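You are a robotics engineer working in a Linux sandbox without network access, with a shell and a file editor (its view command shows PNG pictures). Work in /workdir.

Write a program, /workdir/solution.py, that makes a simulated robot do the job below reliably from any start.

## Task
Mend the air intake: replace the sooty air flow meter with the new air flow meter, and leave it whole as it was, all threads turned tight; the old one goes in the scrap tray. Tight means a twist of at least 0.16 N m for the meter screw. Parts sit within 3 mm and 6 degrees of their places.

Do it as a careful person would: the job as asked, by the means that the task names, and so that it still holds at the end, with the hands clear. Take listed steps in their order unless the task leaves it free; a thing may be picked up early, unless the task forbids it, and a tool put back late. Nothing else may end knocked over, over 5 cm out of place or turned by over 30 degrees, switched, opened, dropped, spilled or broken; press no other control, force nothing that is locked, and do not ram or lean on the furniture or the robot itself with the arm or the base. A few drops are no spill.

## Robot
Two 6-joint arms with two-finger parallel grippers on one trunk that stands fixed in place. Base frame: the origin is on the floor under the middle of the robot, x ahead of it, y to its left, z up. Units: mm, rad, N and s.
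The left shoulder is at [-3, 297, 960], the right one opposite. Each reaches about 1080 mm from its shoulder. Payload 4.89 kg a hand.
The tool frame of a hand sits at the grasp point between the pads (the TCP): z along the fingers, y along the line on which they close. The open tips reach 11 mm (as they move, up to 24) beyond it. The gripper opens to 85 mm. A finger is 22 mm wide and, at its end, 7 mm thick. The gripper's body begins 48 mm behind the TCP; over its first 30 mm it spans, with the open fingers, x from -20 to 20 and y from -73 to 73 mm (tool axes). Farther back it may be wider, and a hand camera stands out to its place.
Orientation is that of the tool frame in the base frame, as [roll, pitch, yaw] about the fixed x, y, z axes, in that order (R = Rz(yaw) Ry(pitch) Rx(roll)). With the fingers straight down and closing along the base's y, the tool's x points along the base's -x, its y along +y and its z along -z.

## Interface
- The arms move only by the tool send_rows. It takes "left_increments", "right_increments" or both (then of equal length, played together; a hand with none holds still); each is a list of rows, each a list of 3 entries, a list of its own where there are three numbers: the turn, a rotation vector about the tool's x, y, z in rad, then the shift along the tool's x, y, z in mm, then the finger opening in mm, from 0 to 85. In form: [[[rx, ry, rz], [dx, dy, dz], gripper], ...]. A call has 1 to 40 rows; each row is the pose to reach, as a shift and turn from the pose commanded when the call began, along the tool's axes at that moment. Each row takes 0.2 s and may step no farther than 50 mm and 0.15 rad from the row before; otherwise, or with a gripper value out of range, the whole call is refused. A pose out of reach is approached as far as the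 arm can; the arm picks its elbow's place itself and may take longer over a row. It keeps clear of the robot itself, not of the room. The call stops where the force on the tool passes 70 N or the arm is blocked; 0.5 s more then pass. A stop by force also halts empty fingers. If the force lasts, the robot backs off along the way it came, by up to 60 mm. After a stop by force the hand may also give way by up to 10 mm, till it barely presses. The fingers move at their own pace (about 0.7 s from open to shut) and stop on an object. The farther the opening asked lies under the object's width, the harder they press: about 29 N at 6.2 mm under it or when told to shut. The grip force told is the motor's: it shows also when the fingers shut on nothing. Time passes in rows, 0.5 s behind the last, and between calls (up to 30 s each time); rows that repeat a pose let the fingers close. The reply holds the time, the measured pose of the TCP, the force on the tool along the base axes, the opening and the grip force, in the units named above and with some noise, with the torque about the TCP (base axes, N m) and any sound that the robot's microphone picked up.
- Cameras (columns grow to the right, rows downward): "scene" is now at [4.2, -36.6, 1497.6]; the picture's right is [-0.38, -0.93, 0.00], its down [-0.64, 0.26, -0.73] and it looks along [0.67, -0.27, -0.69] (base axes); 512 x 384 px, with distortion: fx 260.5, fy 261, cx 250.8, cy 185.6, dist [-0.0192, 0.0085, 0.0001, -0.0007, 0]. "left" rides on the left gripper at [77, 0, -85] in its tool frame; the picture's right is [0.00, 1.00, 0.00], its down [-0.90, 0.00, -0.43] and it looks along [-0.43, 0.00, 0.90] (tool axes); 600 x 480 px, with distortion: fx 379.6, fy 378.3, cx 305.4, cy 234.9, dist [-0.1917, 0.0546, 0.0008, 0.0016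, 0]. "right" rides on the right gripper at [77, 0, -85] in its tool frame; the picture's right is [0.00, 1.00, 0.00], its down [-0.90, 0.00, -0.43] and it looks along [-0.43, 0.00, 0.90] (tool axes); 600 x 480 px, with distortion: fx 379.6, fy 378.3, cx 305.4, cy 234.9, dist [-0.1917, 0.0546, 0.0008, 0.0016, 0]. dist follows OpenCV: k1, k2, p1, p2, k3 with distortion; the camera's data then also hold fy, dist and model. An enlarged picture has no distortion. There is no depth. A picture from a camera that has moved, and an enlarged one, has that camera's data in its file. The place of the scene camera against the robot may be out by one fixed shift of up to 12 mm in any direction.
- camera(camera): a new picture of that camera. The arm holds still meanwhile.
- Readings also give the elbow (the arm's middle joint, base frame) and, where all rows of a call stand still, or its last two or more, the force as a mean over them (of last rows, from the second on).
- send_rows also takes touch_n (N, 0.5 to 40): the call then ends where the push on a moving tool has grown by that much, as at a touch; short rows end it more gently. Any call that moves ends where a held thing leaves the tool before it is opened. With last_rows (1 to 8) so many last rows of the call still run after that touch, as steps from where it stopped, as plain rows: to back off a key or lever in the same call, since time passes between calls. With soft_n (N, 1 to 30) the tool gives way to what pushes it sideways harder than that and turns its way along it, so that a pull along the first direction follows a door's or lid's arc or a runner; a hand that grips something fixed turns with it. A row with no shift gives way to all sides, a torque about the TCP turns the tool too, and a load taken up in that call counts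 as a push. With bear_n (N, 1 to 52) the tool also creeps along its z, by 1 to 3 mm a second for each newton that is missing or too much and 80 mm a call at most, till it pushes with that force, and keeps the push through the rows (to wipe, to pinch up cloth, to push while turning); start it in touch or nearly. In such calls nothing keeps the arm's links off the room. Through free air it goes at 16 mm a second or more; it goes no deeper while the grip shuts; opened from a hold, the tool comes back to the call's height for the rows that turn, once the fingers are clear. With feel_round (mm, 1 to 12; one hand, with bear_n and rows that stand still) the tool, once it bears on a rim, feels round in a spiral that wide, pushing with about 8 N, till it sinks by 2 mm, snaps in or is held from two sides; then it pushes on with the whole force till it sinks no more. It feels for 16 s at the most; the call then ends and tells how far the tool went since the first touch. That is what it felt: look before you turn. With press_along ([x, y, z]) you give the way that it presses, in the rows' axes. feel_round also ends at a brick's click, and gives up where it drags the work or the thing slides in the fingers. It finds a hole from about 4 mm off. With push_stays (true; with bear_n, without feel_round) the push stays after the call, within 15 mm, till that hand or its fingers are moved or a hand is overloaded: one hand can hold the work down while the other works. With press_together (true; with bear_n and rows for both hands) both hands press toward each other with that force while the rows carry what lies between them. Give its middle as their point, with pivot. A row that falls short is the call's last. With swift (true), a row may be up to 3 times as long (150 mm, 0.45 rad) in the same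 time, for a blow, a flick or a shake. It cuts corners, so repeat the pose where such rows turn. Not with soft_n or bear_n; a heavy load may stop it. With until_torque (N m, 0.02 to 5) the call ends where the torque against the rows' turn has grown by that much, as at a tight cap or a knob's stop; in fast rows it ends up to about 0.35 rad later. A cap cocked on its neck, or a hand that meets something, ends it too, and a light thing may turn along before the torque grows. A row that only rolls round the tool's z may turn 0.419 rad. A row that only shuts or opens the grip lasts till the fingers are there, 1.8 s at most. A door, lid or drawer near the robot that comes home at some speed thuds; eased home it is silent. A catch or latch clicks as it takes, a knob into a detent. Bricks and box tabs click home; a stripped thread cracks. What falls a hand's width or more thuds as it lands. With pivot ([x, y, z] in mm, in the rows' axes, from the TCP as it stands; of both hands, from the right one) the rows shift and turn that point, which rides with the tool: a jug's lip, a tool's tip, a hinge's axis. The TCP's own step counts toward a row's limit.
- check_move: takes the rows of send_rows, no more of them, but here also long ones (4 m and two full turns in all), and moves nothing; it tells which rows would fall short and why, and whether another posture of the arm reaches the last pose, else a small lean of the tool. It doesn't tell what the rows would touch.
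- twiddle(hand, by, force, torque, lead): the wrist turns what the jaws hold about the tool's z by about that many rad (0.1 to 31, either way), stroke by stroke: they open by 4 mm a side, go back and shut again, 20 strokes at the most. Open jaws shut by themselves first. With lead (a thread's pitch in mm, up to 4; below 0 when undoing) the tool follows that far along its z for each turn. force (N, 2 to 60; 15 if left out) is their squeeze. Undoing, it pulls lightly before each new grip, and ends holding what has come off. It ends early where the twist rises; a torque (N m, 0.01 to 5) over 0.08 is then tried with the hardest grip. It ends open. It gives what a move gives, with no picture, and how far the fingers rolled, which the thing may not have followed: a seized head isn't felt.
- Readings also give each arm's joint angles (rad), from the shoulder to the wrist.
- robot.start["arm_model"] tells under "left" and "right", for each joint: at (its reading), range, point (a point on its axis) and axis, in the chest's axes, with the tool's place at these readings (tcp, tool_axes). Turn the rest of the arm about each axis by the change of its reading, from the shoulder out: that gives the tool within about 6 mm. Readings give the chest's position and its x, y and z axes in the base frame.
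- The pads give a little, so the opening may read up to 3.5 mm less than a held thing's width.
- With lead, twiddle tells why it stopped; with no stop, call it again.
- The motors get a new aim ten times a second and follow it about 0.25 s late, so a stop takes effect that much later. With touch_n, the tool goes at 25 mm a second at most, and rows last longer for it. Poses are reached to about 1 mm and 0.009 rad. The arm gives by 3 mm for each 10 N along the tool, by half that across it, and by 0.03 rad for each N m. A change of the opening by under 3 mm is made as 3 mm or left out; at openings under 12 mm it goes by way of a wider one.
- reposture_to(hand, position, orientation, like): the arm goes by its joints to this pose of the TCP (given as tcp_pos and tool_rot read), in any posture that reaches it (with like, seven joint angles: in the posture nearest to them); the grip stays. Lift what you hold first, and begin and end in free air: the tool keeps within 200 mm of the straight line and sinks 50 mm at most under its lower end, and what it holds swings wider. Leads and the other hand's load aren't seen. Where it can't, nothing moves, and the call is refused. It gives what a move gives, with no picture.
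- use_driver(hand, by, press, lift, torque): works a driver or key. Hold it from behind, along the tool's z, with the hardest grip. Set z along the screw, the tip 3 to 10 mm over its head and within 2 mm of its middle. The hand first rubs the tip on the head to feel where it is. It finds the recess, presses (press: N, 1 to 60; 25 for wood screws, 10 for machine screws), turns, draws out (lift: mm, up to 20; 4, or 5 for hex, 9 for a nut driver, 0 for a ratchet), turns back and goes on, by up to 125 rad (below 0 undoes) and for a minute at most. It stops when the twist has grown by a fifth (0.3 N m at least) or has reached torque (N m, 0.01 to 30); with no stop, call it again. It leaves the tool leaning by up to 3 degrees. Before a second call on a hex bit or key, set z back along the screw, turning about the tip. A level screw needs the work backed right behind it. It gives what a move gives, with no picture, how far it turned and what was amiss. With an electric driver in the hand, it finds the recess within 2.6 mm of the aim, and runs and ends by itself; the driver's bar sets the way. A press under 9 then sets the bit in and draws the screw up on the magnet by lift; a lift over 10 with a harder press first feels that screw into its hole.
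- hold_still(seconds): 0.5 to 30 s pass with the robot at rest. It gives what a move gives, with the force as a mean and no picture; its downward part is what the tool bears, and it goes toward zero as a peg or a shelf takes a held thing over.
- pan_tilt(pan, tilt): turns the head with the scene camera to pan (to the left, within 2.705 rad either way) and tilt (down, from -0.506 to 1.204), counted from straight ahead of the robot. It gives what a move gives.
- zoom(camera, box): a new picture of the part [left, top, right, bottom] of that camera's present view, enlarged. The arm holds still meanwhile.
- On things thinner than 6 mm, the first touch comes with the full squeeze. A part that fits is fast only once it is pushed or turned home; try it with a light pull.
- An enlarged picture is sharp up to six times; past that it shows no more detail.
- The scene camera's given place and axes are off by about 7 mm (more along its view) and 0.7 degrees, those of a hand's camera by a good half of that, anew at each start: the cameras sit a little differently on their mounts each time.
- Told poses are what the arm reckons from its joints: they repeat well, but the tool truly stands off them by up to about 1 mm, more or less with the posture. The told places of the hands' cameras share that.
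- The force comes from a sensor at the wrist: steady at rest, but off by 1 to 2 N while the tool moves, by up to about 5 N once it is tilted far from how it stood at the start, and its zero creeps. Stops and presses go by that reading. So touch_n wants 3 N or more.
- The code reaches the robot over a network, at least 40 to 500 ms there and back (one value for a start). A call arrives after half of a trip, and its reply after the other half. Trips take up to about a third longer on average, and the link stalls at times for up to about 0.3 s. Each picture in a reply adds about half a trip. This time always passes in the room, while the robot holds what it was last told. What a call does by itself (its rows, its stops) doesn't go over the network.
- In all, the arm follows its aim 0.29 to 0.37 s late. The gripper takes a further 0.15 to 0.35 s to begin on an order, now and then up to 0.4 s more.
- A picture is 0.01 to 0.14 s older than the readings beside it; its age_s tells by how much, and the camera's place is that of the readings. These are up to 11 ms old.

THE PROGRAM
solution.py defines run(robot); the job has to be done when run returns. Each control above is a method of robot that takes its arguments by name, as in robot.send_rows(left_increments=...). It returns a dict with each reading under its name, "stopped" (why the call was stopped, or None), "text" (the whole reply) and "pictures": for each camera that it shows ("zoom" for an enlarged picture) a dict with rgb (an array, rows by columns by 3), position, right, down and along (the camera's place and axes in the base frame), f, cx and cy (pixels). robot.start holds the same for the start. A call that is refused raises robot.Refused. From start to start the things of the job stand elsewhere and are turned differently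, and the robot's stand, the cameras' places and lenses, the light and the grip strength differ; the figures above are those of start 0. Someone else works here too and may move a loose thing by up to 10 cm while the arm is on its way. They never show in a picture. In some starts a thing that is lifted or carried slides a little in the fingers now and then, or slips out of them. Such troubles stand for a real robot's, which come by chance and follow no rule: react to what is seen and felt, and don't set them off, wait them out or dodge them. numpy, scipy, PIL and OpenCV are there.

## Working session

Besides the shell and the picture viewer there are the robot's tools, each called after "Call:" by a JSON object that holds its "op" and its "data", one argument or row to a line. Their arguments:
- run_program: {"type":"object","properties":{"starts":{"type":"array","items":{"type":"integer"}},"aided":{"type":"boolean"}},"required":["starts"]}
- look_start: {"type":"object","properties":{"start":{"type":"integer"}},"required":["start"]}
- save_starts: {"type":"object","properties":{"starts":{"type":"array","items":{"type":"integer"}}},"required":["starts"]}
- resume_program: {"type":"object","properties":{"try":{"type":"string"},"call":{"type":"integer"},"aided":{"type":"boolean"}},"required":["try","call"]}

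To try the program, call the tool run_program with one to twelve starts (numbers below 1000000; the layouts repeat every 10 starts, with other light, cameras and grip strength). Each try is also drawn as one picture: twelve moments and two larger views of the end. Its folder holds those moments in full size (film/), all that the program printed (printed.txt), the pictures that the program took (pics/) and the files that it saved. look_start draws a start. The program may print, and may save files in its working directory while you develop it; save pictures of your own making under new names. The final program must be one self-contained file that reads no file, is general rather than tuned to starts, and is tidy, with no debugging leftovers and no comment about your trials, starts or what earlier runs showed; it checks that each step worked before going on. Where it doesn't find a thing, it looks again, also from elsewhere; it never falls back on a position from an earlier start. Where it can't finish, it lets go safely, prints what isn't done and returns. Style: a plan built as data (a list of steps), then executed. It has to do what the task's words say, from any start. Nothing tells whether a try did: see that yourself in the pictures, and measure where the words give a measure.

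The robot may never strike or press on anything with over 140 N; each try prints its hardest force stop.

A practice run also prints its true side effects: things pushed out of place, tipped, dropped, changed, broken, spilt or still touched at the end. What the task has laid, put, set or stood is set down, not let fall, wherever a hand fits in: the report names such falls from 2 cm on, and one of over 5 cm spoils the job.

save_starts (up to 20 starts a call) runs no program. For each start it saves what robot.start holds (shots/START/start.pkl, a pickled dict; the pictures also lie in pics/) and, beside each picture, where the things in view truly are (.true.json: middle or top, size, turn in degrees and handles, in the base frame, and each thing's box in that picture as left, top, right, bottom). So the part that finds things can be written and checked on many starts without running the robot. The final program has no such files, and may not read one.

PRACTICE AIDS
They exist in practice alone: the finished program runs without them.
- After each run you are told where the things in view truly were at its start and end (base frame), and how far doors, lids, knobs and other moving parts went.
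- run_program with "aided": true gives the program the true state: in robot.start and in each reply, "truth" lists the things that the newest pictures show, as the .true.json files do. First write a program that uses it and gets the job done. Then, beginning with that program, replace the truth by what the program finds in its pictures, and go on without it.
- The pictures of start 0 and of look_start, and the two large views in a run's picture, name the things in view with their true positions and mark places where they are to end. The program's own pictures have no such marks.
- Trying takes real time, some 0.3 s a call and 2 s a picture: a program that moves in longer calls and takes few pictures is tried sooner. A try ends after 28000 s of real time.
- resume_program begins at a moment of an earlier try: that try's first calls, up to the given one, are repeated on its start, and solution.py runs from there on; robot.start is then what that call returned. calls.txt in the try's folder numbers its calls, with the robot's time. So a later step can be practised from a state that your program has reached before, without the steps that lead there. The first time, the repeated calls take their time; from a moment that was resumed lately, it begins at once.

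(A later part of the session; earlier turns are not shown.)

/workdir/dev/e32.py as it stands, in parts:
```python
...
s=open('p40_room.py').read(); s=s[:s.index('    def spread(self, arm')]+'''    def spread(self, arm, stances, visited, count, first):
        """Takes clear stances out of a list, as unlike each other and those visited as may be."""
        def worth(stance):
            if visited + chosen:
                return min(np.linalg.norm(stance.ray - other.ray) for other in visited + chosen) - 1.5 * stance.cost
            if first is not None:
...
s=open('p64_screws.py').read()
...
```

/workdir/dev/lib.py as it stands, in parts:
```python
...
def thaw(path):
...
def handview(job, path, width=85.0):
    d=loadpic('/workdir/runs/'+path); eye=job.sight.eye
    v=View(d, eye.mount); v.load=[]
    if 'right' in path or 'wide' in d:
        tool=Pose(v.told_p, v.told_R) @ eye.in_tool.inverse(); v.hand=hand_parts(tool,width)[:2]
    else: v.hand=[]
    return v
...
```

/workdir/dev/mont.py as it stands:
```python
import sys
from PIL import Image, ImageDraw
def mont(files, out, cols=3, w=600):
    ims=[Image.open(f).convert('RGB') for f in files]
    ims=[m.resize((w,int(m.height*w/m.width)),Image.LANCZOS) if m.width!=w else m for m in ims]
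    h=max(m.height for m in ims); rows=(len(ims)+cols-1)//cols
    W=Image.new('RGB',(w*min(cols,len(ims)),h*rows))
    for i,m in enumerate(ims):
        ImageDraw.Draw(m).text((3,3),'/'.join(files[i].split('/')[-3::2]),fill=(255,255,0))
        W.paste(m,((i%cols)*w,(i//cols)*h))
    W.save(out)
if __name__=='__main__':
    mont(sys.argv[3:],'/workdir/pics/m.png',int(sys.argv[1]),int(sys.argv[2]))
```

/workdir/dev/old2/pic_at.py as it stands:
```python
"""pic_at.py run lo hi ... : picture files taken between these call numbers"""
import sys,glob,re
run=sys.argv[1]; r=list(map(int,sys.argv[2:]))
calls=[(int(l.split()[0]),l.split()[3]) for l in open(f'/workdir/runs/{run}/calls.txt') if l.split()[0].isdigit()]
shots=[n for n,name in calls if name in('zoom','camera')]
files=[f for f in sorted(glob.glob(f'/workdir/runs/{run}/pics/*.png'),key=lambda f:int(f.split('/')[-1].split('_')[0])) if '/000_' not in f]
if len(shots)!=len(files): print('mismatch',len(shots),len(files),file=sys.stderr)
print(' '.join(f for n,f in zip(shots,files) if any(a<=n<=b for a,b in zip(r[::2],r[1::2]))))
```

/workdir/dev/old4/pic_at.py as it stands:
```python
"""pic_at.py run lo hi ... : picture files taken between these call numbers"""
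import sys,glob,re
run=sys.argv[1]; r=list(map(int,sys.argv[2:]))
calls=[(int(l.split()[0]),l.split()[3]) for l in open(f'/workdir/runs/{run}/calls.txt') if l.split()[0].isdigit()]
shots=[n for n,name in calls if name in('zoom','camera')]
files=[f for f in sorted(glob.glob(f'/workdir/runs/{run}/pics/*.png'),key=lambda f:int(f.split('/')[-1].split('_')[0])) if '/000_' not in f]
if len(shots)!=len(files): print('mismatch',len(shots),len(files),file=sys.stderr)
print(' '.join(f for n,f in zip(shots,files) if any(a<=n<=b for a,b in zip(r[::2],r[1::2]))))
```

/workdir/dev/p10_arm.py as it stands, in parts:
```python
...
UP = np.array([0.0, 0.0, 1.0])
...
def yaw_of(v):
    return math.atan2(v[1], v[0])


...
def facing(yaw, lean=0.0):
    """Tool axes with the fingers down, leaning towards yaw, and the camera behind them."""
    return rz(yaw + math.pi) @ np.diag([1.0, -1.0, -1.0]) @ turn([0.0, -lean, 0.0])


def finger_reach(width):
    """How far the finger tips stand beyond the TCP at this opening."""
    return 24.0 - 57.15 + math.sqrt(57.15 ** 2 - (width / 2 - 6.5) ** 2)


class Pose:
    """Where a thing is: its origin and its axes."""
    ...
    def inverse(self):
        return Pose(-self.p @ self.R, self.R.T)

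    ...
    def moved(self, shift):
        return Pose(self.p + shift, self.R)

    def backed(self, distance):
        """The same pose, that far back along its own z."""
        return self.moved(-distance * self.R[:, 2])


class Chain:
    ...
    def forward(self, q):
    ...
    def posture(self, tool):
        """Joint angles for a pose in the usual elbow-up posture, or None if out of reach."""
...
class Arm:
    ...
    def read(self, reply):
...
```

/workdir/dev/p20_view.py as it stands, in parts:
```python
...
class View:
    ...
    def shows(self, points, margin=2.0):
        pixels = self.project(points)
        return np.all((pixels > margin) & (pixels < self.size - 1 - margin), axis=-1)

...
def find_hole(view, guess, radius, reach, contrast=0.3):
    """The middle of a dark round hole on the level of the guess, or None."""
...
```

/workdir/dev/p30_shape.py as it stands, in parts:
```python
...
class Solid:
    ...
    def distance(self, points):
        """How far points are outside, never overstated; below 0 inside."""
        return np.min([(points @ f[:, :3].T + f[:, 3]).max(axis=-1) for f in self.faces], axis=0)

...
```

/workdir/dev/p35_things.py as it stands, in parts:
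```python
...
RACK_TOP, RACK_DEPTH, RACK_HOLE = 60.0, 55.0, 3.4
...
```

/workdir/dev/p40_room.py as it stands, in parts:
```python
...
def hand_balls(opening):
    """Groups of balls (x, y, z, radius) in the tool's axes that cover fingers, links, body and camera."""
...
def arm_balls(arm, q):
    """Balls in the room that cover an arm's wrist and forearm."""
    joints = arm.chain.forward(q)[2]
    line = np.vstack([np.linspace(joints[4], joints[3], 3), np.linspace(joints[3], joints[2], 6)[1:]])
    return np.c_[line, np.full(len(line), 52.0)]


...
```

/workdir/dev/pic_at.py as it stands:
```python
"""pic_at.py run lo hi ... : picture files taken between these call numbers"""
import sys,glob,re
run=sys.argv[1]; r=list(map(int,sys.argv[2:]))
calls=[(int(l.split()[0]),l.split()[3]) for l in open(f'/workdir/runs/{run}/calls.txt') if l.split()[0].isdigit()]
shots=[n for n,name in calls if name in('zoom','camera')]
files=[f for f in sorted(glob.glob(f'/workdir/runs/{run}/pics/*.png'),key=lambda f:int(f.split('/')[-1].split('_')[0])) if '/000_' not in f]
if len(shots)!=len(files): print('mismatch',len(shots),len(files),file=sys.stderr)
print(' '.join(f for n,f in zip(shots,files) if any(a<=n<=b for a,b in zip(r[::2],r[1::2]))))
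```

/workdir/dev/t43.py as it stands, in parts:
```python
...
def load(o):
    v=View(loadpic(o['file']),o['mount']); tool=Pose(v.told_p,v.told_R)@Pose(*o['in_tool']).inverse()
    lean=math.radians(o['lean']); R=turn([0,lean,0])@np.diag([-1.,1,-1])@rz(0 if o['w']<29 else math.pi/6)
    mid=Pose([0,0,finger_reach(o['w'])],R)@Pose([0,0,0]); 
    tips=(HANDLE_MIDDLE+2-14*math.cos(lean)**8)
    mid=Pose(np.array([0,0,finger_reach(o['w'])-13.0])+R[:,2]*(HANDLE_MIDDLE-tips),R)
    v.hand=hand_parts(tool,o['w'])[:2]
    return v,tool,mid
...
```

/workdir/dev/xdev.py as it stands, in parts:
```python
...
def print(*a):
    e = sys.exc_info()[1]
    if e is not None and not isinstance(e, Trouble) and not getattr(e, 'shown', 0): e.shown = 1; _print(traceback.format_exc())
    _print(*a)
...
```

View /workdir/runs/061_start157/film.png

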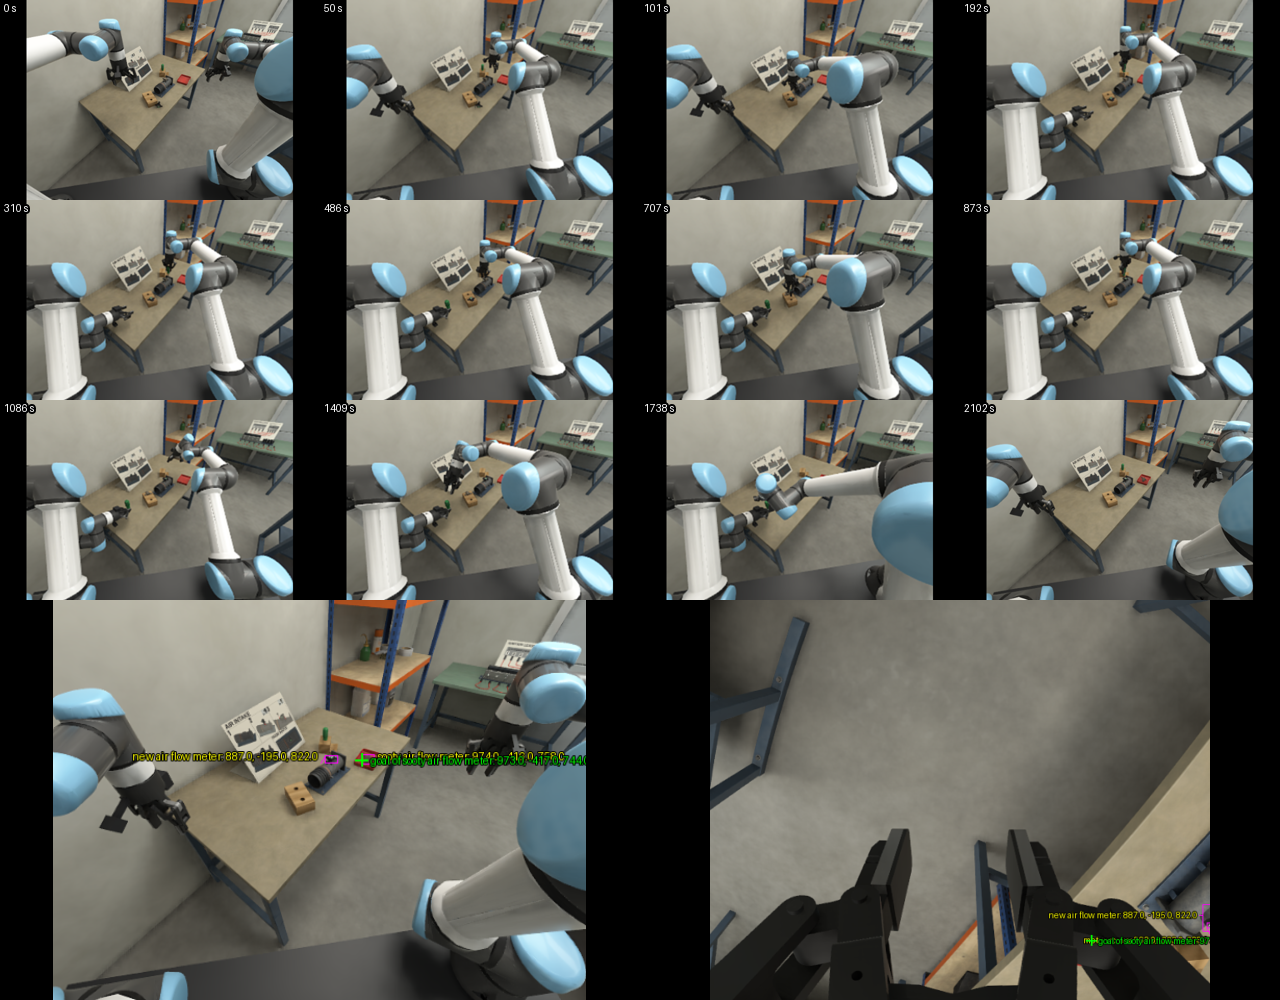

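```bash
cd /workdir; cat > dev/t79.py <<'EOF'
exec(open('/workdir/dev/lib.py').read())
job=thaw('060_start140/state19.pkl'); sg=job.sight; room=job.room; arm=job.right; arm.load=None
pose=Pose(*pickle.load(open('/tmp/d150.pkl','rb'))).moved([-6,0,5.5])
for lean in np.arange(0.5,1.0,0.05):
  for swing in (-0.6,-0.3,0,0.33,0.6):
    axes=facing(yaw_of(pose(100*UP)-arm.base)+swing,lean); t=Pose(pose(105*UP)+3*UP,axes).backed(finger_reach(30))
    q=arm.chain.posture(t)
    if q is None: continue
    B=arm_balls(arm,q); H=np.vstack(hand_balls(44)); H=np.c_[t(H[:,:3]),H[:,3]]
    print(round(lean,2),swing,'hand',{k:round((s.distance(H[:,:3])-H[:,3]).min()) for k,s in room.things.items() if (s.distance(H[:,:3])-H[:,3]).min()<15},'arm',{k:(round((s.distance(B[:,:3])-B[:,3]).min()),int((s.distance(B[:,:3])-B[:,3]).argmin())) for k,s in room.things.items() if (s.distance(B[:,:3])-B[:,3]).min()<15}, arm.chain.forward(q)[2][2:].round().tolist() if swing==0.33 else '')
EOF
python3 dev/t79.py; sed -n 545,640p runs/061_start157/calls.txt | awk '{printf "%s:%s:%s ", $1,$2,$4}'
```

```text
0.5 0 hand {'bench': 13} arm {} 
0.55 -0.3 hand {'bench': 12} arm {} 
0.55 0 hand {'bench': 12} arm {} 
0.55 0.33 hand {'bench': 12} arm {} [[483.0, -431.0, 998.0], [870.0, -448.0, 937.0], [875.0, -321.0, 937.0], [1010.0, -301.0, 899.0]]
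0.6 -0.3 hand {'bench': 12} arm {} 
0.6 0 hand {'bench': 12} arm {} 
0.6 0.33 hand {'bench': 12} arm {} [[481.0, -434.0, 1018.0], [861.0, -453.0, 926.0], [868.0, -326.0, 926.0], [1004.0, -304.0, 894.0]]
0.65 -0.3 hand {'bench': 11} arm {'new meter': (10, 0)} 
0.65 0 hand {'bench': 11} arm {'new meter': (8, 0)} 
0.65 0.33 hand {'bench': 11} arm {} [[479.0, -437.0, 1028.0], [854.0, -457.0, 914.0], [861.0, -331.0, 914.0], [998.0, -307.0, 889.0]]
0.65 0.6 hand {'bench': 11, 'rack': -1} arm {} 
0.7 -0.6 hand {'bench': 11} arm {'intake': (13, 2), 'new meter': (4, 1)} 
0.7 -0.3 hand {'bench': 11} arm {'intake': (7, 2), 'new meter': (-3, 0)} 
0.7 0 hand {'bench': 11} arm {'intake': (7, 2), 'new meter': (-4, 0)} 
0.7 0.33 hand {'bench': 11} arm {'intake': (13, 1), 'new meter': (8, 0)} [[478.0, -439.0, 1034.0], [846.0, -462.0, 902.0], [854.0, -335.0, 902.0], [992.0, -310.0, 884.0]]
0.7 0.6 hand {'bench': 11, 'rack': -1} arm {} 
0.75 -0.6 hand {'bench': 11} arm {'intake': (0, 2), 'new meter': (-10, 1)} 
0.75 -0.3 hand {'bench': 11} arm {'intake': (-5, 2), 'new meter': (-16, 0)} 
0.75 0 hand {'bench': 11, 'intake': 14} arm {'intake': (-6, 2), 'new meter': (-17, 0)} 
0.75 0.33 hand {'bench': 11, 'rack': 15} arm {'intake': (0, 1), 'new meter': (-4, 0)} [[477.0, -442.0, 1037.0], [840.0, -466.0, 890.0], [848.0, -339.0, 890.0], [987.0, -313.0, 879.0]]
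0.75 0.6 hand {'bench': 11, 'rack': 0} arm {'intake': (10, 0)} 
0.8 -0.6 hand {'bench': 10} arm {'intake': (-13, 2), 'new meter': (-22, 1)} 
0.8 -0.3 hand {'bench': 10} arm {'intake': (-18, 2), 'new meter': (-29, 0)} 
0.8 0 hand {'bench': 10, 'intake': 9} arm {'intake': (-18, 1), 'new meter': (-30, 0)} 
0.8 0.33 hand {'bench': 10, 'intake': 14, 'rack': 10} arm {'intake': (-13, 0), 'new meter': (-5, 0)} [[477.0, -444.0, 1038.0], [833.0, -470.0, 877.0], [843.0, -344.0, 877.0], [981.0, -316.0, 873.0]]
0.8 0.6 hand {'bench': 10, 'rack': 0} arm {'intake': (-2, 0)} 
0.85 -0.6 hand {'bench': 8} arm {'intake': (-26, 2), 'new meter': (-34, 1)} 
0.85 -0.3 hand {'bench': 8} arm {'intake': (-31, 2), 'new meter': (-40, 0)} 
0.85 0 hand {'bench': 8, 'intake': 2, 'rack': 13} arm {'intake': (-32, 1), 'new meter': (-41, 0)} 
0.85 0.33 hand {'bench': 8, 'intake': 14, 'rack': 5} arm {'intake': (-26, 0), 'new meter': (-2, 0)} [[477.0, -446.0, 1036.0], [828.0, -474.0, 864.0], [838.0, -348.0, 864.0], [976.0, -318.0, 867.0]]
0.85 0.6 hand {'bench': 8, 'rack': 1} arm {'intake': (-10, 0)} 
0.9 -0.6 hand {'bench': 1} arm {'intake': (-35, 2), 'new meter': (-42, 1)} 
0.9 -0.3 hand {'bench': 1, 'intake': 14} arm {'intake': (-40, 2), 'new meter': (-49, 1)} 
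0.9 0 hand {'bench': 1, 'intake': -5, 'rack': 11} arm {'intake': (-38, 1), 'new meter': (-49, 0)} 
0.9 0.33 hand {'bench': 1, 'intake': 13, 'rack': 0} arm {'intake': (-40, 0), 'new meter': (1, 0)} [[478.0, -449.0, 1033.0], [823.0, -478.0, 850.0], [834.0, -352.0, 850.0], [972.0, -321.0, 861.0]]
0.9 0.6 hand {'bench': 1, 'rack': 0} arm {'intake': (-9, 0)} 
0.95 -0.6 hand {'bench': -7} arm {'intake': (-44, 2), 'new meter': (-41, 1)} 
0.95 -0.3 hand {'bench': -7, 'intake': 7} arm {'intake': (-46, 1), 'new meter': (-48, 1)} 
0.95 0 hand {'bench': -7, 'intake': -5, 'rack': 10} arm {'intake': (-46, 0), 'new meter': (-47, 0)} 
0.95 0.33 hand {'bench': -7, 'intake': 13, 'rack': 2} arm {'intake': (-48, 0), 'new meter': (1, 0)} [[478.0, -451.0, 1027.0], [819.0, -482.0, 836.0], [831.0, -355.0, 836.0], [967.0, -323.0, 854.0]]
0.95 0.6 hand {'bench': -7, 'rack': -5} arm {'intake': (-7, 0)} 
545:1095.3:zoom 546:1102.3:check_move 547:1104.1:send_rows 548:1104.2:zoom 549:1107.5:send_rows 550:1109.2:send_rows 551:1111.0:send_rows 552:1115.3:send_rows 553:1115.4:zoom 554:1116.0:check_move 555:1121.7:send_rows 556:1121.8:camera 557:1122.1:zoom 558:1122.6:check_move 559:1124.5:send_rows 560:1125.7:send_rows 561:1127.7:send_rows 562:1128.7:send_rows 563:1129.7:send_rows 564:1131.7:send_rows 565:1132.8:send_rows 566:1133.8:send_rows 567:1135.6:send_rows 568:1136.6:send_rows 569:1137.6:send_rows 570:1139.5:send_rows 571:1140.5:send_rows 572:1141.5:send_rows 573:1143.5:send_rows 574:1144.5:send_rows 575:1145.6:send_rows 576:1147.5:send_rows 577:1148.6:send_rows 578:1149.6:send_rows 579:1151.5:send_rows 580:1152.5:send_rows 581:1153.5:send_rows 582:1155.4:send_rows 583:1156.4:send_rows 584:1157.4:send_rows 585:1159.4:send_rows 586:1160.4:send_rows 587:1161.4:send_rows 588:1163.4:send_rows 589:1164.4:send_rows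 590:1165.4:send_rows 591:1167.4:send_rows 592:1168.4:send_rows 593:1169.4:send_rows 594:1171.4:send_rows 595:1172.4:send_rows 596:1173.4:send_rows 597:1175.4:send_rows 598:1176.4:send_rows 599:1177.4:send_rows 600:1179.3:send_rows 601:1180.3:send_rows 602:1181.3:send_rows 603:1183.3:send_rows 604:1184.3:send_rows 605:1185.3:send_rows 606:1187.3:send_rows 607:1188.3:send_rows 608:1189.3:send_rows 609:1191.2:send_rows 610:1192.2:send_rows 611:1193.2:send_rows 612:1195.3:send_rows 613:1196.3:send_rows 614:1197.3:send_rows 615:1199.3:send_rows 616:1200.3:send_rows 617:1201.3:send_rows 618:1203.3:send_rows 619:1204.3:send_rows 620:1205.3:send_rows 621:1207.2:send_rows 622:1208.2:send_rows 623:1209.2:send_rows 624:1211.1:send_rows 625:1212.1:send_rows 626:1213.1:send_rows 627:1216.2:send_rows 628:1217.6:send_rows 629:1219.8:hold_still 630:1223.0:send_rows 631:1226.5:check_move 632:1231.3:send_rows 633:1231.5:zoom 634:1232.0:check_move 635:1233.0:send_rows 636:1236.6:send_rows 637:1238.6:send_rows 638:1240.1:send_rows 639:1241.9:send_rows 640:1242.5:check_move 
```

```bash
cd /workdir; F=$(python3 dev/pic_at.py 061_start157 528 560 630 690 ); echo $F | wc -w; python3 dev/mont.py 5 360 $(echo $F | cut -d' ' -f1-20); python3 - <<'EOF'
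import itertools
L=[l.split() for l in open('/workdir/runs/061_start157/calls.txt') if l.split()[0].isdigit()]
for k,g in itertools.groupby(L[540:],key=lambda l:l[3]=='send_rows'):
    g=list(g)
    if k and len(g)>5: print(g[0][0],g[-1][0],len(g),g[0][1])
EOF
```

```text
18
559 628 70 1124.5
664 733 70 1282.1
769 841 73 1440.1
877 946 70 1600.4
984 1056 73 1759.3
1154 1159 6 2033.8
```

View /workdir/pics/m.png

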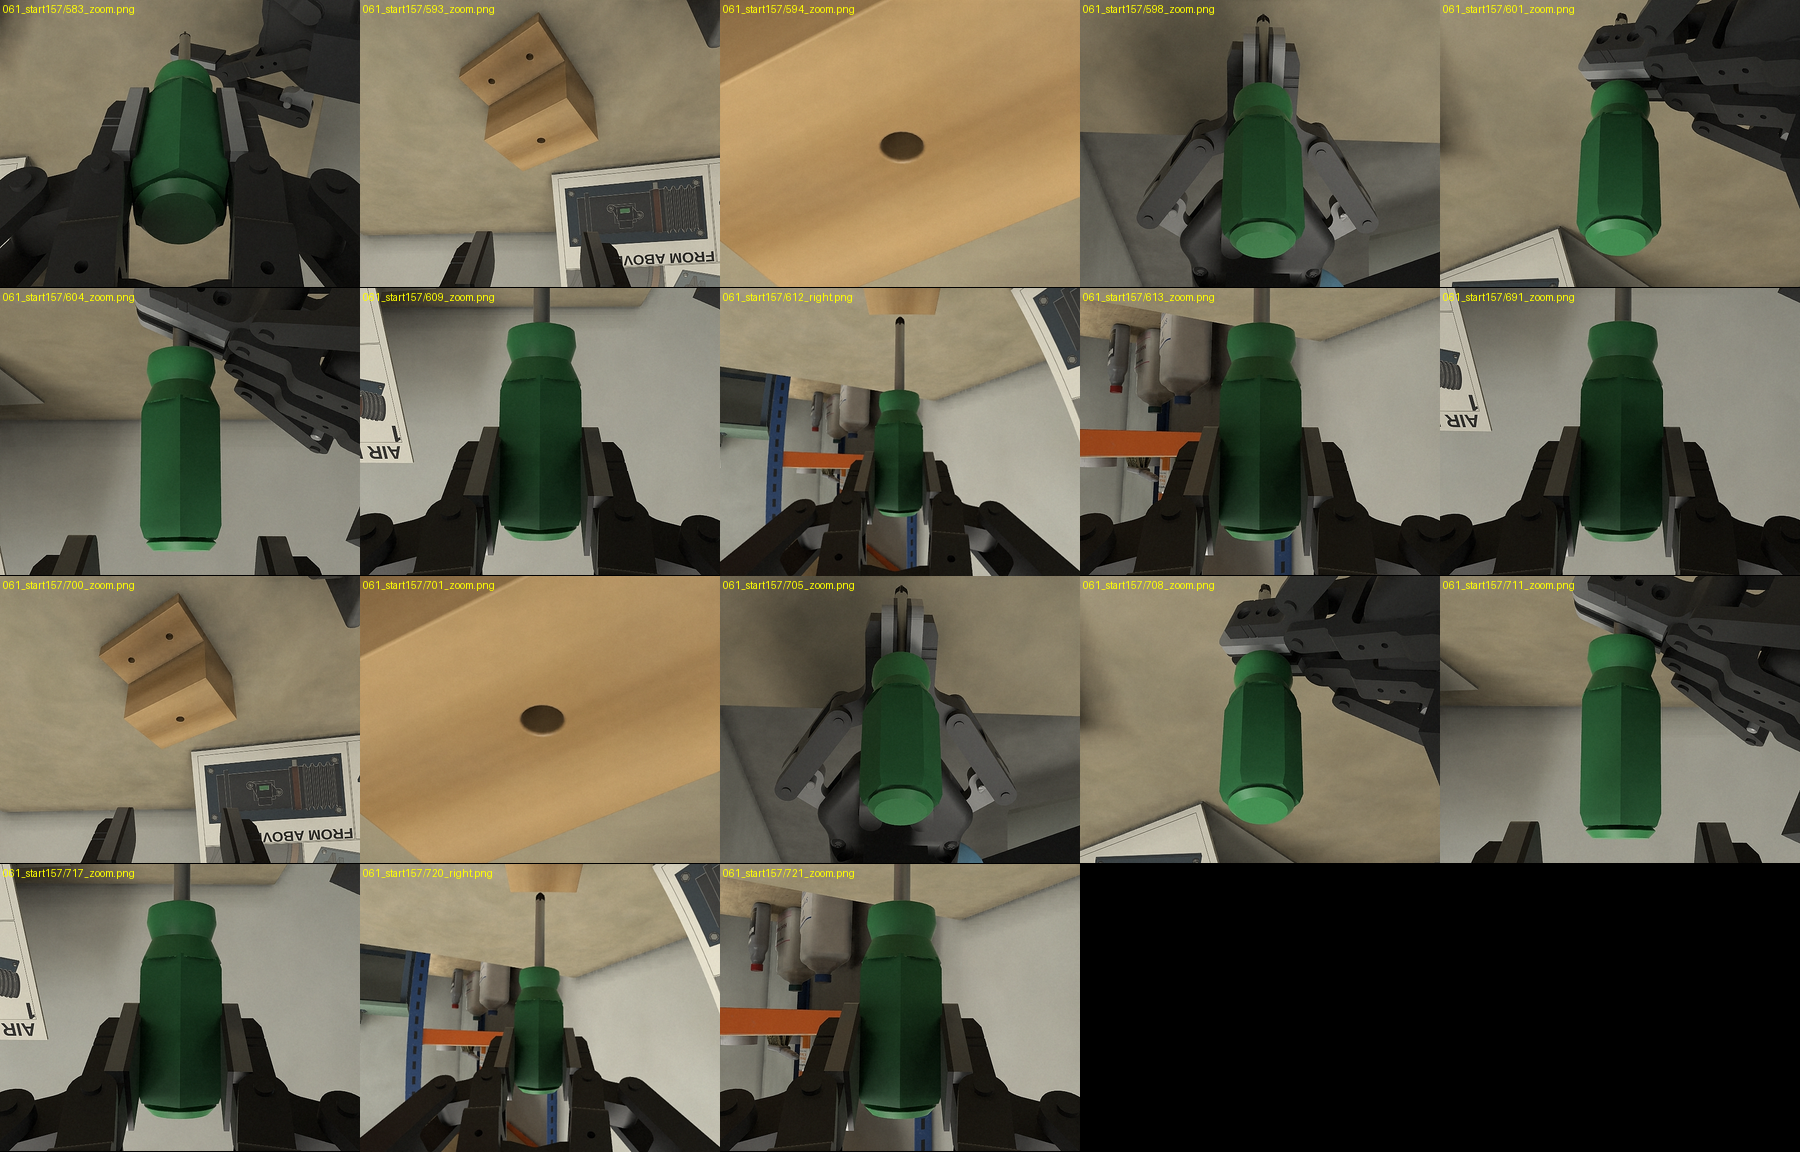

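```bash
cd /workdir; cat > dev/t80.py <<'EOF'
import re,glob,numpy as np
np.set_printoptions(suppress=True,precision=1)
for d in sorted(glob.glob('/workdir/runs/060_*')+glob.glob('/workdir/runs/058_*')+glob.glob('/workdir/runs/051_*')):
    t=open(d+'/printed.txt').read()
    if '==== 20' not in t: continue
    first=re.search(r'find_loose \[driver\] -> P\(\[(.*?)\] y(\S+) t(\S+)\)',t)
    s=t[t.index('==== 19'):t.index('==== 20')]
    racks=re.findall(r'find_standing \[rack\] -> P\(\[(.*?)\]',s)
    feels=re.findall(r'feel \[P\(\[(.*?)\].*?6\.00, 2\.50\] -> (\S+) r p=\[(.*?)\] f=\[(.*?)\]',s)
    last=re.findall(r'find_near \[driver\] -> P\(\[(.*?)\] y(\S+) t(\S+)\)',s)
    A=lambda x:np.array(x.split(),float)
    print(d[-12:],'rack',A(racks[-1]),'first-rack',A(first[1])-A(racks[-1]),first[3],'last-rack',A(last[-1][0])-A(racks[-1]),last[-1][2],'tries',len(feels),A(feels[-1][3]) if feels else '')
EOF
python3 dev/t80.py
```

```text
051_start100 rack [1033.5 -398.7  740.8] first-rack [ 0.5 -0.   4.9] 0.2 last-rack [ 0.1 -0.6  5. ] 0.2 tries 1 [-0.3  0.5 -1.2]
051_start101 rack [1047.4 -336.7  740. ] first-rack [ 0.7 -0.5  3.6] 0.2 last-rack [-0.2 -0.4  3.9] 0.3 tries 1 [-0.3  0.  -0.8]
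051_start103 rack [1039.4 -311.9  739.5] first-rack [0.5 0.1 4.5] 0.2 last-rack [1.5 0.  4.7] 0.2 tries 1 [ 0.  -0.3  0. ]
051_start104 rack [1045.3 -321.6  739.3] first-rack [0.4 0.3 4.7] 0.4 last-rack [0.1 0.8 5. ] 0.3 tries 1 [-0.7  0.5 -0.4]
051_start105 rack [1010.4 -364.2  739.6] first-rack [ 0.2 -0.3  5.2] 0.2 last-rack [0.3 0.8 5.3] 0.1 tries 1 [-0.3  0.1 -0.4]
051_start106 rack [1044.3 -293.7  739.7] first-rack [1.3 0.1 4.8] 0.3 last-rack [0.9 0.1 5.1] 0.2 tries 1 [ 1.6  0.4 -2.6]
051_start108 rack [1006.4 -248.   738.6] first-rack [ 1.1 -0.3  4.4] 0.4 last-rack [ 0.7 -1.2  5.2] 0.4 tries 1 [-0.6 -0.6 -0.3]
051_start109 rack [1053.9 -337.   740.5] first-rack [0.3 0.2 5. ] 0.3 last-rack [-0.8  1.7  4.8] 0.2 tries 4 [-0.5 -0.1  0.6]
051_start110 rack [1034.5 -397.4  739.7] first-rack [-0.  -1.3  5.1] 0.2 last-rack [ 1.5 -1.   4.6] 0.4 tries 1 [ 0.4 -0.6 -1.1]
051_start112 rack [1067.2 -257.9  739.7] first-rack [ 0.7 -0.6  4.8] 0.2 last-rack [0.5 0.4 4.8] 0.2 tries 1 [-1.2  0.8 -1.6]
058_start120 rack [1033.7 -397.   740.8] first-rack [ 0.3 -0.3  5.2] 0.4 last-rack [ 1.2 -0.9  5.1] 0.2 tries 1 [ 0.3 -1.  -0.1]
058_start121 rack [1049.2 -337.2  740.9] first-rack [0.6 0.1 5.2] 0.3 last-rack [0.9 0.5 4.6] 0.2 tries 1 [0.  1.7 2.1]
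058_start123 rack [1040.4 -312.6  740.1] first-rack [-0.2 -0.3  5.2] 0.3 last-rack [-0.   0.2  5.9] 0.1 tries 1 [ 0.1 -0.3 -2.8]
058_start124 rack [1045.3 -321.2  739.9] first-rack [0.1 0.3 4.8] 0.2 last-rack [0.2 0.2 4.6] 0.2 tries 1 [-0.2  0.2 -0.1]
058_start125 rack [1010.1 -366.4  740.5] first-rack [0.1 0.  5. ] 0.3 last-rack [0.3 1.4 4.9] 0.2 tries 1 [ 0.3 -0.1 -0.2]
058_start126 rack [1045.2 -293.7  740. ] first-rack [-0.  -0.1  4.2] 0.2 last-rack [1.4 1.9 3.8] 0.3 tries 5 [-0.5 -0.7  0.9]
058_start127 rack [1107.2 -209.1  740.6] first-rack [0.3 0.1 4.9] 0.2 last-rack [ 0.6 -1.   5. ] 0.1 tries 1 [ 0.8 -0.3  0.3]
058_start128 rack [1008.6 -248.7  740.6] first-rack [-0.7 -0.   5. ] 0.1 last-rack [-0.2 -0.7  4.9] 0.0 tries 1 [ 0.2 -0.5 -0.1]
058_start129 rack [1053.6 -338.6  740.5] first-rack [0.4 0.4 4.8] 0.3 last-rack [ 0.6 -0.6  4.7] 0.3 tries 1 [-0.6 -0.5 -0.2]
058_start130 rack [1033.  -398.4  739.8] first-rack [0.5 0.3 4.9] 0.2 last-rack [-0.   0.3  4.9] 0.0 tries 1 [ 2.2  0.5 -0.6]
058_start131 rack [1049.2 -336.8  740.3] first-rack [-0.3 -0.2  5.1] 0.2 last-rack [ 0.4 -0.7  5.1] 0.2 tries 1 [-1.2  1.4  0.7]
060_start132 rack [1068.6 -259.8  740.5] first-rack [ 0.9 -0.8  5.6] 0.7 last-rack [ 1.  -0.2  5.5] 0.8 tries 1 [1.4 1.1 0.1]
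060_start133 rack [1039.4 -313.8  740.1] first-rack [0.3 0.2 5.1] 0.2 last-rack [0.7 0.2 5.3] 0.5 tries 1 [0.2 0.8 1.6]
060_start134 rack [1044.9 -321.4  739.9] first-rack [0.4 0.5 4.4] 0.3 last-rack [0.4 0.4 4.7] 0.3 tries 1 [ 1.5 -0.1  0.2]
060_start135 rack [1009.7 -366.2  741.1] first-rack [ 0.4 -0.2  5.2] 0.2 last-rack [-0.3 -0.2  5.2] 0.2 tries 1 [ 0.3  0.5 -0.2]
060_start136 rack [1047.  -293.5  740.9] first-rack [-0.6 -0.6  5.6] 0.5 last-rack [1.1 0.3 5.2] 0.3 tries 1 [ 0.   0.1 -1.6]
060_start137 rack [1107.3 -208.7  739.9] first-rack [0.4 0.5 5.5] 0.3 last-rack [ 0.1 -0.1  5.6] 0.1 tries 1 [ 1.2 -0.1 -0.8]
060_start138 rack [1009.4 -249.8  740.6] first-rack [-0.7  0.9  5.5] 0.5 last-rack [-0.1 -0.1  4.9] 0.3 tries 1 [0.1 0.8 0.6]
060_start139 rack [1053.8 -337.   740.7] first-rack [0.3 0.1 5. ] 0.2 last-rack [ 0.9 -0.5  4.8] 0.2 tries 1 [-0.6  0.4  0.2]
060_start140 rack [1033.  -398.1  740.8] first-rack [0.6 0.5 4.9] 0.3 last-rack [0.3 0.2 4.8] 0.2 tries 1 [ 0.9 -0.8 -1.7]
060_start141 rack [1049.8 -336.9  740.5] first-rack [-0.2  0.4  6.1] 0.2 last-rack [0.7 0.1 6.2] 0.1 tries 1 [1.2 0.7 3.3]
060_start142 rack [1068.7 -258.8  741.2] first-rack [ 0.4 -0.3  4.9] 0.3 last-rack [0.3 0.  5.1] 0.2 tries 1 [ 1.4 -1.2  0.4]
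060_start147 rack [1107.2 -208.6  740.5] first-rack [0.8 0.1 4.6] 0.3 last-rack [0.9 0.5 5. ] 0.5 tries 1 [-1.2  1.1 -2.3]
```

```bash
cd /workdir; F=$(python3 dev/pic_at.py 061_start157 1060 1170 ); echo $F | wc -w; python3 dev/mont.py 7 260 $(python3 dev/pic_at.py 061_start157 1085 1170 ); cat > dev/t81.py <<'EOF'
exec(open('/workdir/dev/lib.py').read())
import subprocess
job=thaw('060_start147/state19.pkl'); print(job.sight.eye.mount, job.room['bench'])
job.sight.eye.mount=np.zeros(6)
for run,lo,hi in (('061_start157',530,665),('061_start157',1085,1165),('060_start147',455,520)):
  for f in subprocess.run(['python3','dev/pic_at.py',run,str(lo),str(hi)],capture_output=True,text=True).stdout.split():
    v=handview(job,f.split('runs/')[1]); tool=Pose(v.told_p,v.told_R)@job.sight.eye.in_tool.inverse()
    h=find_hole(v,np.array([1107,-209,800.3]),RACK_HOLE,10.0) if v.shows(np.array([1107,-209,800.3])) else None
    if tool.p[0]>850: print(f[-22:],tool,tool.R[:,2],tool.R[:,1],h)
EOF
python3 dev/t81.py
```

```text
29
[-0.002 -0.007  0.001  1.818 -3.155  6.271] P([725.61  -33.025 740.515] y0.0 t0.0)
t157/pics/593_zoom.png P([1040.29  -268.334  952.159] y-138.7 t145.3) [ 0.429  0.375 -0.822] [-0.66   0.752 -0.001] [1107.587 -211.321  800.3  ]
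t157/pics/594_zoom.png P([1040.292 -268.342  952.143] y-138.7 t145.3) [ 0.429  0.375 -0.822] [-0.66   0.752 -0.001] [1107.565 -211.18   800.3  ]
157/pics/612_right.png P([1094.417 -205.501  946.624] y165.5 t124.8) [ 0.795 -0.205 -0.571] [0.25  0.968 0.   ] None
t157/pics/613_zoom.png P([1094.418 -205.596  946.624] y165.5 t124.8) [ 0.795 -0.205 -0.571] [0.25  0.968 0.   ] None
t157/pics/700_zoom.png P([1038.936 -269.678  951.99 ] y-138.4 t145.3) [ 0.425  0.378 -0.823] [-0.664  0.748  0.   ] [1108.745 -211.377  800.3  ]
t157/pics/701_zoom.png P([1038.964 -269.61   951.69 ] y-138.4 t145.3) [ 0.425  0.377 -0.823] [-0.663  0.748  0.   ] [1108.786 -211.127  800.3  ]
157/pics/720_right.png P([1096.367 -206.734  945.268] y165.5 t125.0) [ 0.793 -0.204 -0.574] [0.25  0.968 0.   ] None
t157/pics/721_zoom.png P([1096.378 -206.605  945.437] y165.5 t125.0) [ 0.793 -0.204 -0.574] [0.25  0.968 0.   ] None
157/pics/1165_zoom.png P([1045.687 -270.9    952.251] y-138.8 t145.5) [ 0.425  0.374 -0.824] [-0.659  0.752  0.002] [1114.222 -213.148  800.3  ]
157/pics/1166_zoom.png P([1045.651 -270.63   952.67 ] y-138.8 t145.5) [ 0.426  0.374 -0.824] [-0.659  0.752  0.   ] [1113.991 -213.257  800.3  ]
57/pics/1184_right.png P([1104.04  -213.721  925.311] y-164.4 t134.9) [ 0.682  0.191 -0.706] [-0.269  0.963  0.001] [1115.728 -212.118  800.3  ]
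157/pics/1185_zoom.png P([1104.05  -213.553  925.738] y-164.4 t134.9) [ 0.682  0.191 -0.706] [-0.269  0.963  0.001] None
157/pics/1199_zoom.png P([1045.131 -270.76   950.801] y-138.7 t145.7) [ 0.42   0.375 -0.827] [-0.662  0.75   0.004] [1114.469 -213.216  800.3  ]
157/pics/1200_zoom.png P([1045.098 -270.389  951.328] y-138.7 t145.7) [ 0.421  0.375 -0.826] [-0.661  0.75   0.003] [1114.266 -213.054  800.3  ]
57/pics/1219_right.png P([1104.047 -213.51   937.49 ] y-164.3 t135.1) [ 0.681  0.189 -0.708] [-0.269  0.963 -0.001] [1116.426 -211.775  800.3  ]
157/pics/1220_zoom.png P([1104.043 -213.502  937.862] y-164.3 t135.1) [ 0.681  0.189 -0.708] [-0.269  0.963 -0.002] None
157/pics/1230_zoom.png P([1074.649 -218.648  934.759] y-169.0 t144.0) [ 0.576  0.118 -0.809] [-0.194  0.981  0.004] None
157/pics/1233_zoom.png P([1065.138 -253.817  921.444] y-138.3 t129.4) [ 0.582  0.509 -0.635] [-0.661  0.75  -0.004] None
t147/pics/529_zoom.png P([1033.702 -264.67   953.901] y-138.1 t145.4) [ 0.423  0.378 -0.824] [-0.667  0.745 -0.001] [1109.299 -207.3    800.3  ]
t147/pics/530_zoom.png P([1033.713 -264.595  954.266] y-138.1 t145.5) [ 0.423  0.377 -0.824] [-0.667  0.745 -0.001] None
147/pics/549_right.png P([1095.311 -205.557  947.301] y165.7 t124.9) [ 0.796 -0.198 -0.572] [0.244 0.97  0.003] None
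t147/pics/550_zoom.png P([1095.318 -205.449  947.165] y165.7 t124.9) [ 0.796 -0.198 -0.572] [0.244 0.97  0.003] None
t147/pics/560_zoom.png P([1067.739 -216.741  935.935] y-168.2 t144.0) [ 0.575  0.119 -0.809] [-0.204  0.979 -0.001] None
t147/pics/563_zoom.png P([1059.023 -250.602  922.952] y-138.2 t129.7) [ 0.574  0.513 -0.638] [-0.666  0.746 -0.   ] None
t147/pics/566_zoom.png P([ 964.373 -419.777  943.741] y-119.4 t174.0) [ 0.049  0.092 -0.995] [-0.872  0.49   0.002] None
t147/pics/567_zoom.png P([ 963.48  -419.287  942.927] y-119.4 t174.1) [ 0.047  0.092 -0.995] [-0.872  0.49   0.004] None
```

View /workdir/pics/m.png

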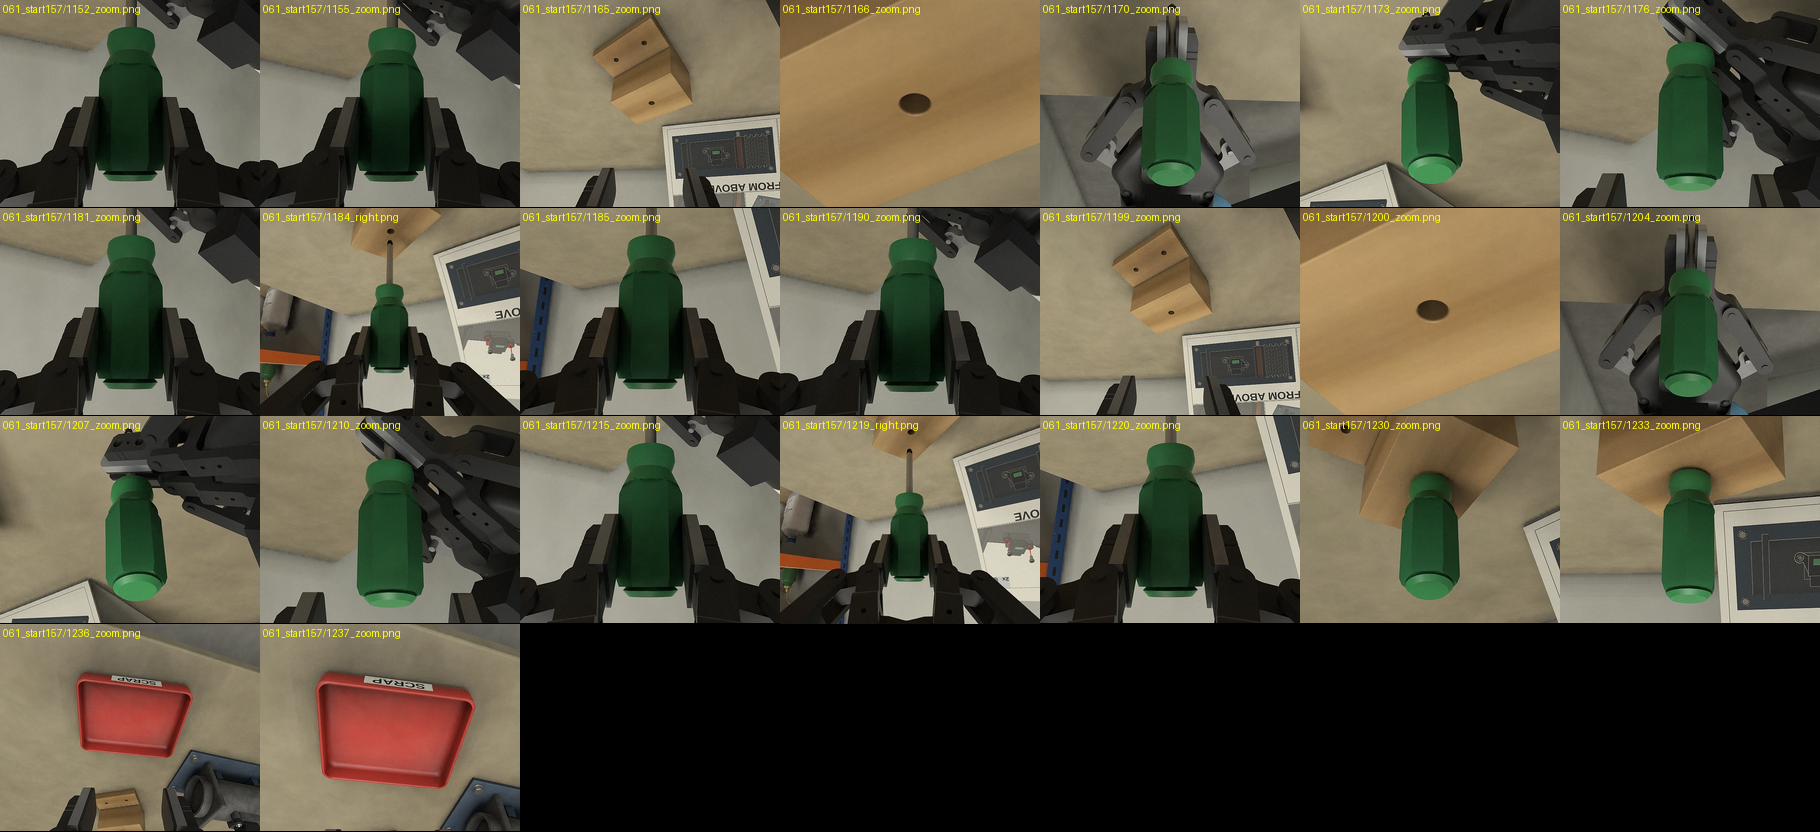

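```bash
cd /workdir; cat > dev/t82.py <<'EOF'
exec(open('/workdir/dev/lib.py').read())
import subprocess
job=thaw('060_start147/state19.pkl')
for run,lo,hi in (('061_start157',546,560),('061_start157',630,636),('061_start157',650,664),('061_start157',735,741),('061_start157',842,850)):
  for f in subprocess.run(['python3','dev/pic_at.py',run,str(lo),str(hi)],capture_output=True,text=True).stdout.split():
    v=handview(job,f.split('runs/')[1]); tool=Pose(v.told_p,v.told_R)@job.sight.eye.in_tool.inverse()
    print(f[-22:],tool)
EOF
python3 dev/t82.py; grep -h "see_handle" runs/060_*/printed.txt runs/058_*/printed.txt | awk '{print $NF}' | sed 's/[t)]//g' | sort -n | awk '{printf "%d\n",$1+0.5}' | uniq -c | tr '\n' ';'; sed -n '/==== 19/,/==== 20/p' runs/060_start147/printed.txt | cut -c1-170 | tail -32
```

```text
t157/pics/604_zoom.png P([525.685  85.5   949.41 ] y-135.8 t125.2)
t157/pics/609_zoom.png P([ 557.486  117.006 1002.463] y-135.8 t125.2)
157/pics/612_right.png P([1094.417 -205.501  946.624] y165.5 t124.8)
t157/pics/613_zoom.png P([1094.418 -205.596  946.624] y165.5 t124.8)
t157/pics/691_zoom.png P([554.251 115.024 999.636] y-134.9 t119.0)
t157/pics/708_zoom.png P([527.281 114.969 996.404] y-162.7 t143.9)
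t157/pics/711_zoom.png P([525.122  85.189 946.435] y-134.6 t125.0)
t157/pics/717_zoom.png P([557.19  117.447 999.696] y-134.7 t125.1)
157/pics/720_right.png P([1096.367 -206.734  945.268] y165.5 t125.0)
t157/pics/721_zoom.png P([1096.378 -206.605  945.437] y165.5 t125.0)
t157/pics/798_zoom.png P([554.256 115.199 998.991] y-134.7 t119.1)
t157/pics/908_zoom.png P([ 551.409  110.723 1001.967] y-134.7 t118.9)
      4 120;     10 125;      8 150;     38 155;     20 160;     14 165;      1 173;     23 179;    989 180;[ 463 1002.7] choose_grasp  -> G(w27.0 z[ 0.41  0.71 -0.57] y[-0.87  0.5   0.  ])  cpu 2.8
[ 463 1002.7]   place_for_load  -> P([555.61 146.97 805.51] y30.0 t0.0)  
[ 466 1011.5]   see_handle [] -> P([ 0.09  0.52 98.56] y-180.0 t179.6)  
[ 469 1016.6]   feel [P([556.27 146.9  904.62] y-150.0 t179.6), 6.00, 5.00] -> 0.18 r p=[556.3 147.2 904.8] f=[ 0.4 -0.9 -0.9] m=[0.13 0.06 0.02] w=26.6 q5=0.15 
[ 470 1018.6]   grip [0.00] -> 5.50 l p=[552.3 153.6 845.1] f=[-1.9  4.2  3.2] m=[0.47 0.13 0.27] w=5.5 q5=-0.83 
[ 471 1020.1]     grip [40.60] -> 40.30 r p=[556.9 146.7 904.5] f=[ 0.4 -0.6 -0.2] m=[0.08 0.06 0.01] w=40.3 q5=0.15 
[ 472 1021.9]   let_go [] -> None  
[ 472 1021.9] pass_driver [G(w27.0 z[ 0.41  0.71 -0.57] y[-0.87  0.5   0.  ])] -> True  
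[ 476 1027.0] find_standing [rack] -> P([1107.23 -208.61  740.51] y-14.4 t0.0)  
[ 477 1027.0]   check_move False P([524.83 174.19 996.47] y138.9 t144.0) right hand would fall short: row 8 (row 8: the arm would meet the other arm; short by 51.0 mm and
[ 483 1036.2] find_near [driver] -> P([556.09 146.58 805.85] y30.3 t0.5)  
[ 483 1036.2]      shares [0.82]
[ 483 1036.2] choose_grasp  -> G(w27.0 z[ 0.82 -0.   -0.57] y[0. 1. 0.])  cpu 6.6
[ 486 1044.7]   still_there [driver] -> True  
[ 486 1044.7]        shares [0.7]
[ 487 1048.2]   feel [P([544.31 140.65 916.57] y-149.1 t124.8), 6.00, 5.00] -> -0.09 r p=[544.4 140.5 916.4] f=[-1.  -0.6 -1.3] m=[ 0.19 -0.21  0.03] w=40.3 q5=0.11 
[ 488 1049.6]   grip [0.00] -> 26.60 r p=[544.4 140.5 916.4] f=[-1.1 -0.6 -1.1] m=[ 0.2  -0.21  0.02] w=26.6 q5=0.11 
[ 488 1049.6] take [driver, G(w27.0 z[ 0.82 -0.   -0.57] y[0. 1. 0.])] -> None  
[ 489 1051.5] grip [66.00] -> 66.20 l p=[552.  153.3 845. ] f=[-3.6  3.2  2.4] m=[0.26 0.06 0.2 ] w=66.2 q5=-0.83 
[ 490 1055.7] feel [P([ 544.35  140.58 1001.49] y-149.1 t124.8), 15.00, 5.00] -> 0.59 r p=[ 545.   140.8 1000.9] f=[-0.6 -1.  -2.5] m=[ 0.27 -0.22  0.06] w=26.6 q5=0.11 
[ 491 1055.7] see_handle [] -> P([82.89  0.54 73.93] y-180.0 t125.0)  
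[ 491 1055.7] place_for_load  -> P([1107.23 -208.61  745.51] y-14.5 t0.0)  
[ 494 1061.6] still_stands [rack] -> True  
[ 495 1061.6] see_handle [] -> P([83.07  0.94 73.85] y-180.0 t124.9)  
[ 499 1067.8] feel [P([1094.88 -205.42  891.11] y165.5 t125.0), 6.00, 2.50] -> 0.29 r p=[1094.8 -205.5  891.4] f=[-1.2  1.1 -2.3] m=[-0.11 -0.22 -0.08] w=26.6 q5=0.24 
[ 500 1072.1]      stop: stopped in row 18 (right hand): the force on the tool changed by as much as was asked; the commanded pose now lies on the row's line, as far alon
[ 500 1072.1] feel [P([1094.88 -205.42  848.11] y165.5 t125.0), 5.00, 2.50] -> 7.69 r p=[1095.4 -205.3  855.8] f=[-0.4  0.5 -1.5] m=[-0.1  -0.26 -0.04] w=26.6 q5=0.24 
[ 501 1073.7]   grip [40.60] -> 40.70 r p=[1095.4 -205.3  855.8] f=[-1.1  0.8 -1.9] m=[-0.1  -0.24 -0.05] w=40.7 q5=0.24 
[ 502 1075.5] let_go [] -> None  
[ 508 1081.2] find_near [driver] -> P([1108.14 -208.1   745.47] y-15.0 t0.5)  
[ 508 1081.2]      shares [0.94]
[ 508 1081.2] ==== 20 lay the old meter in the scrap tray
```

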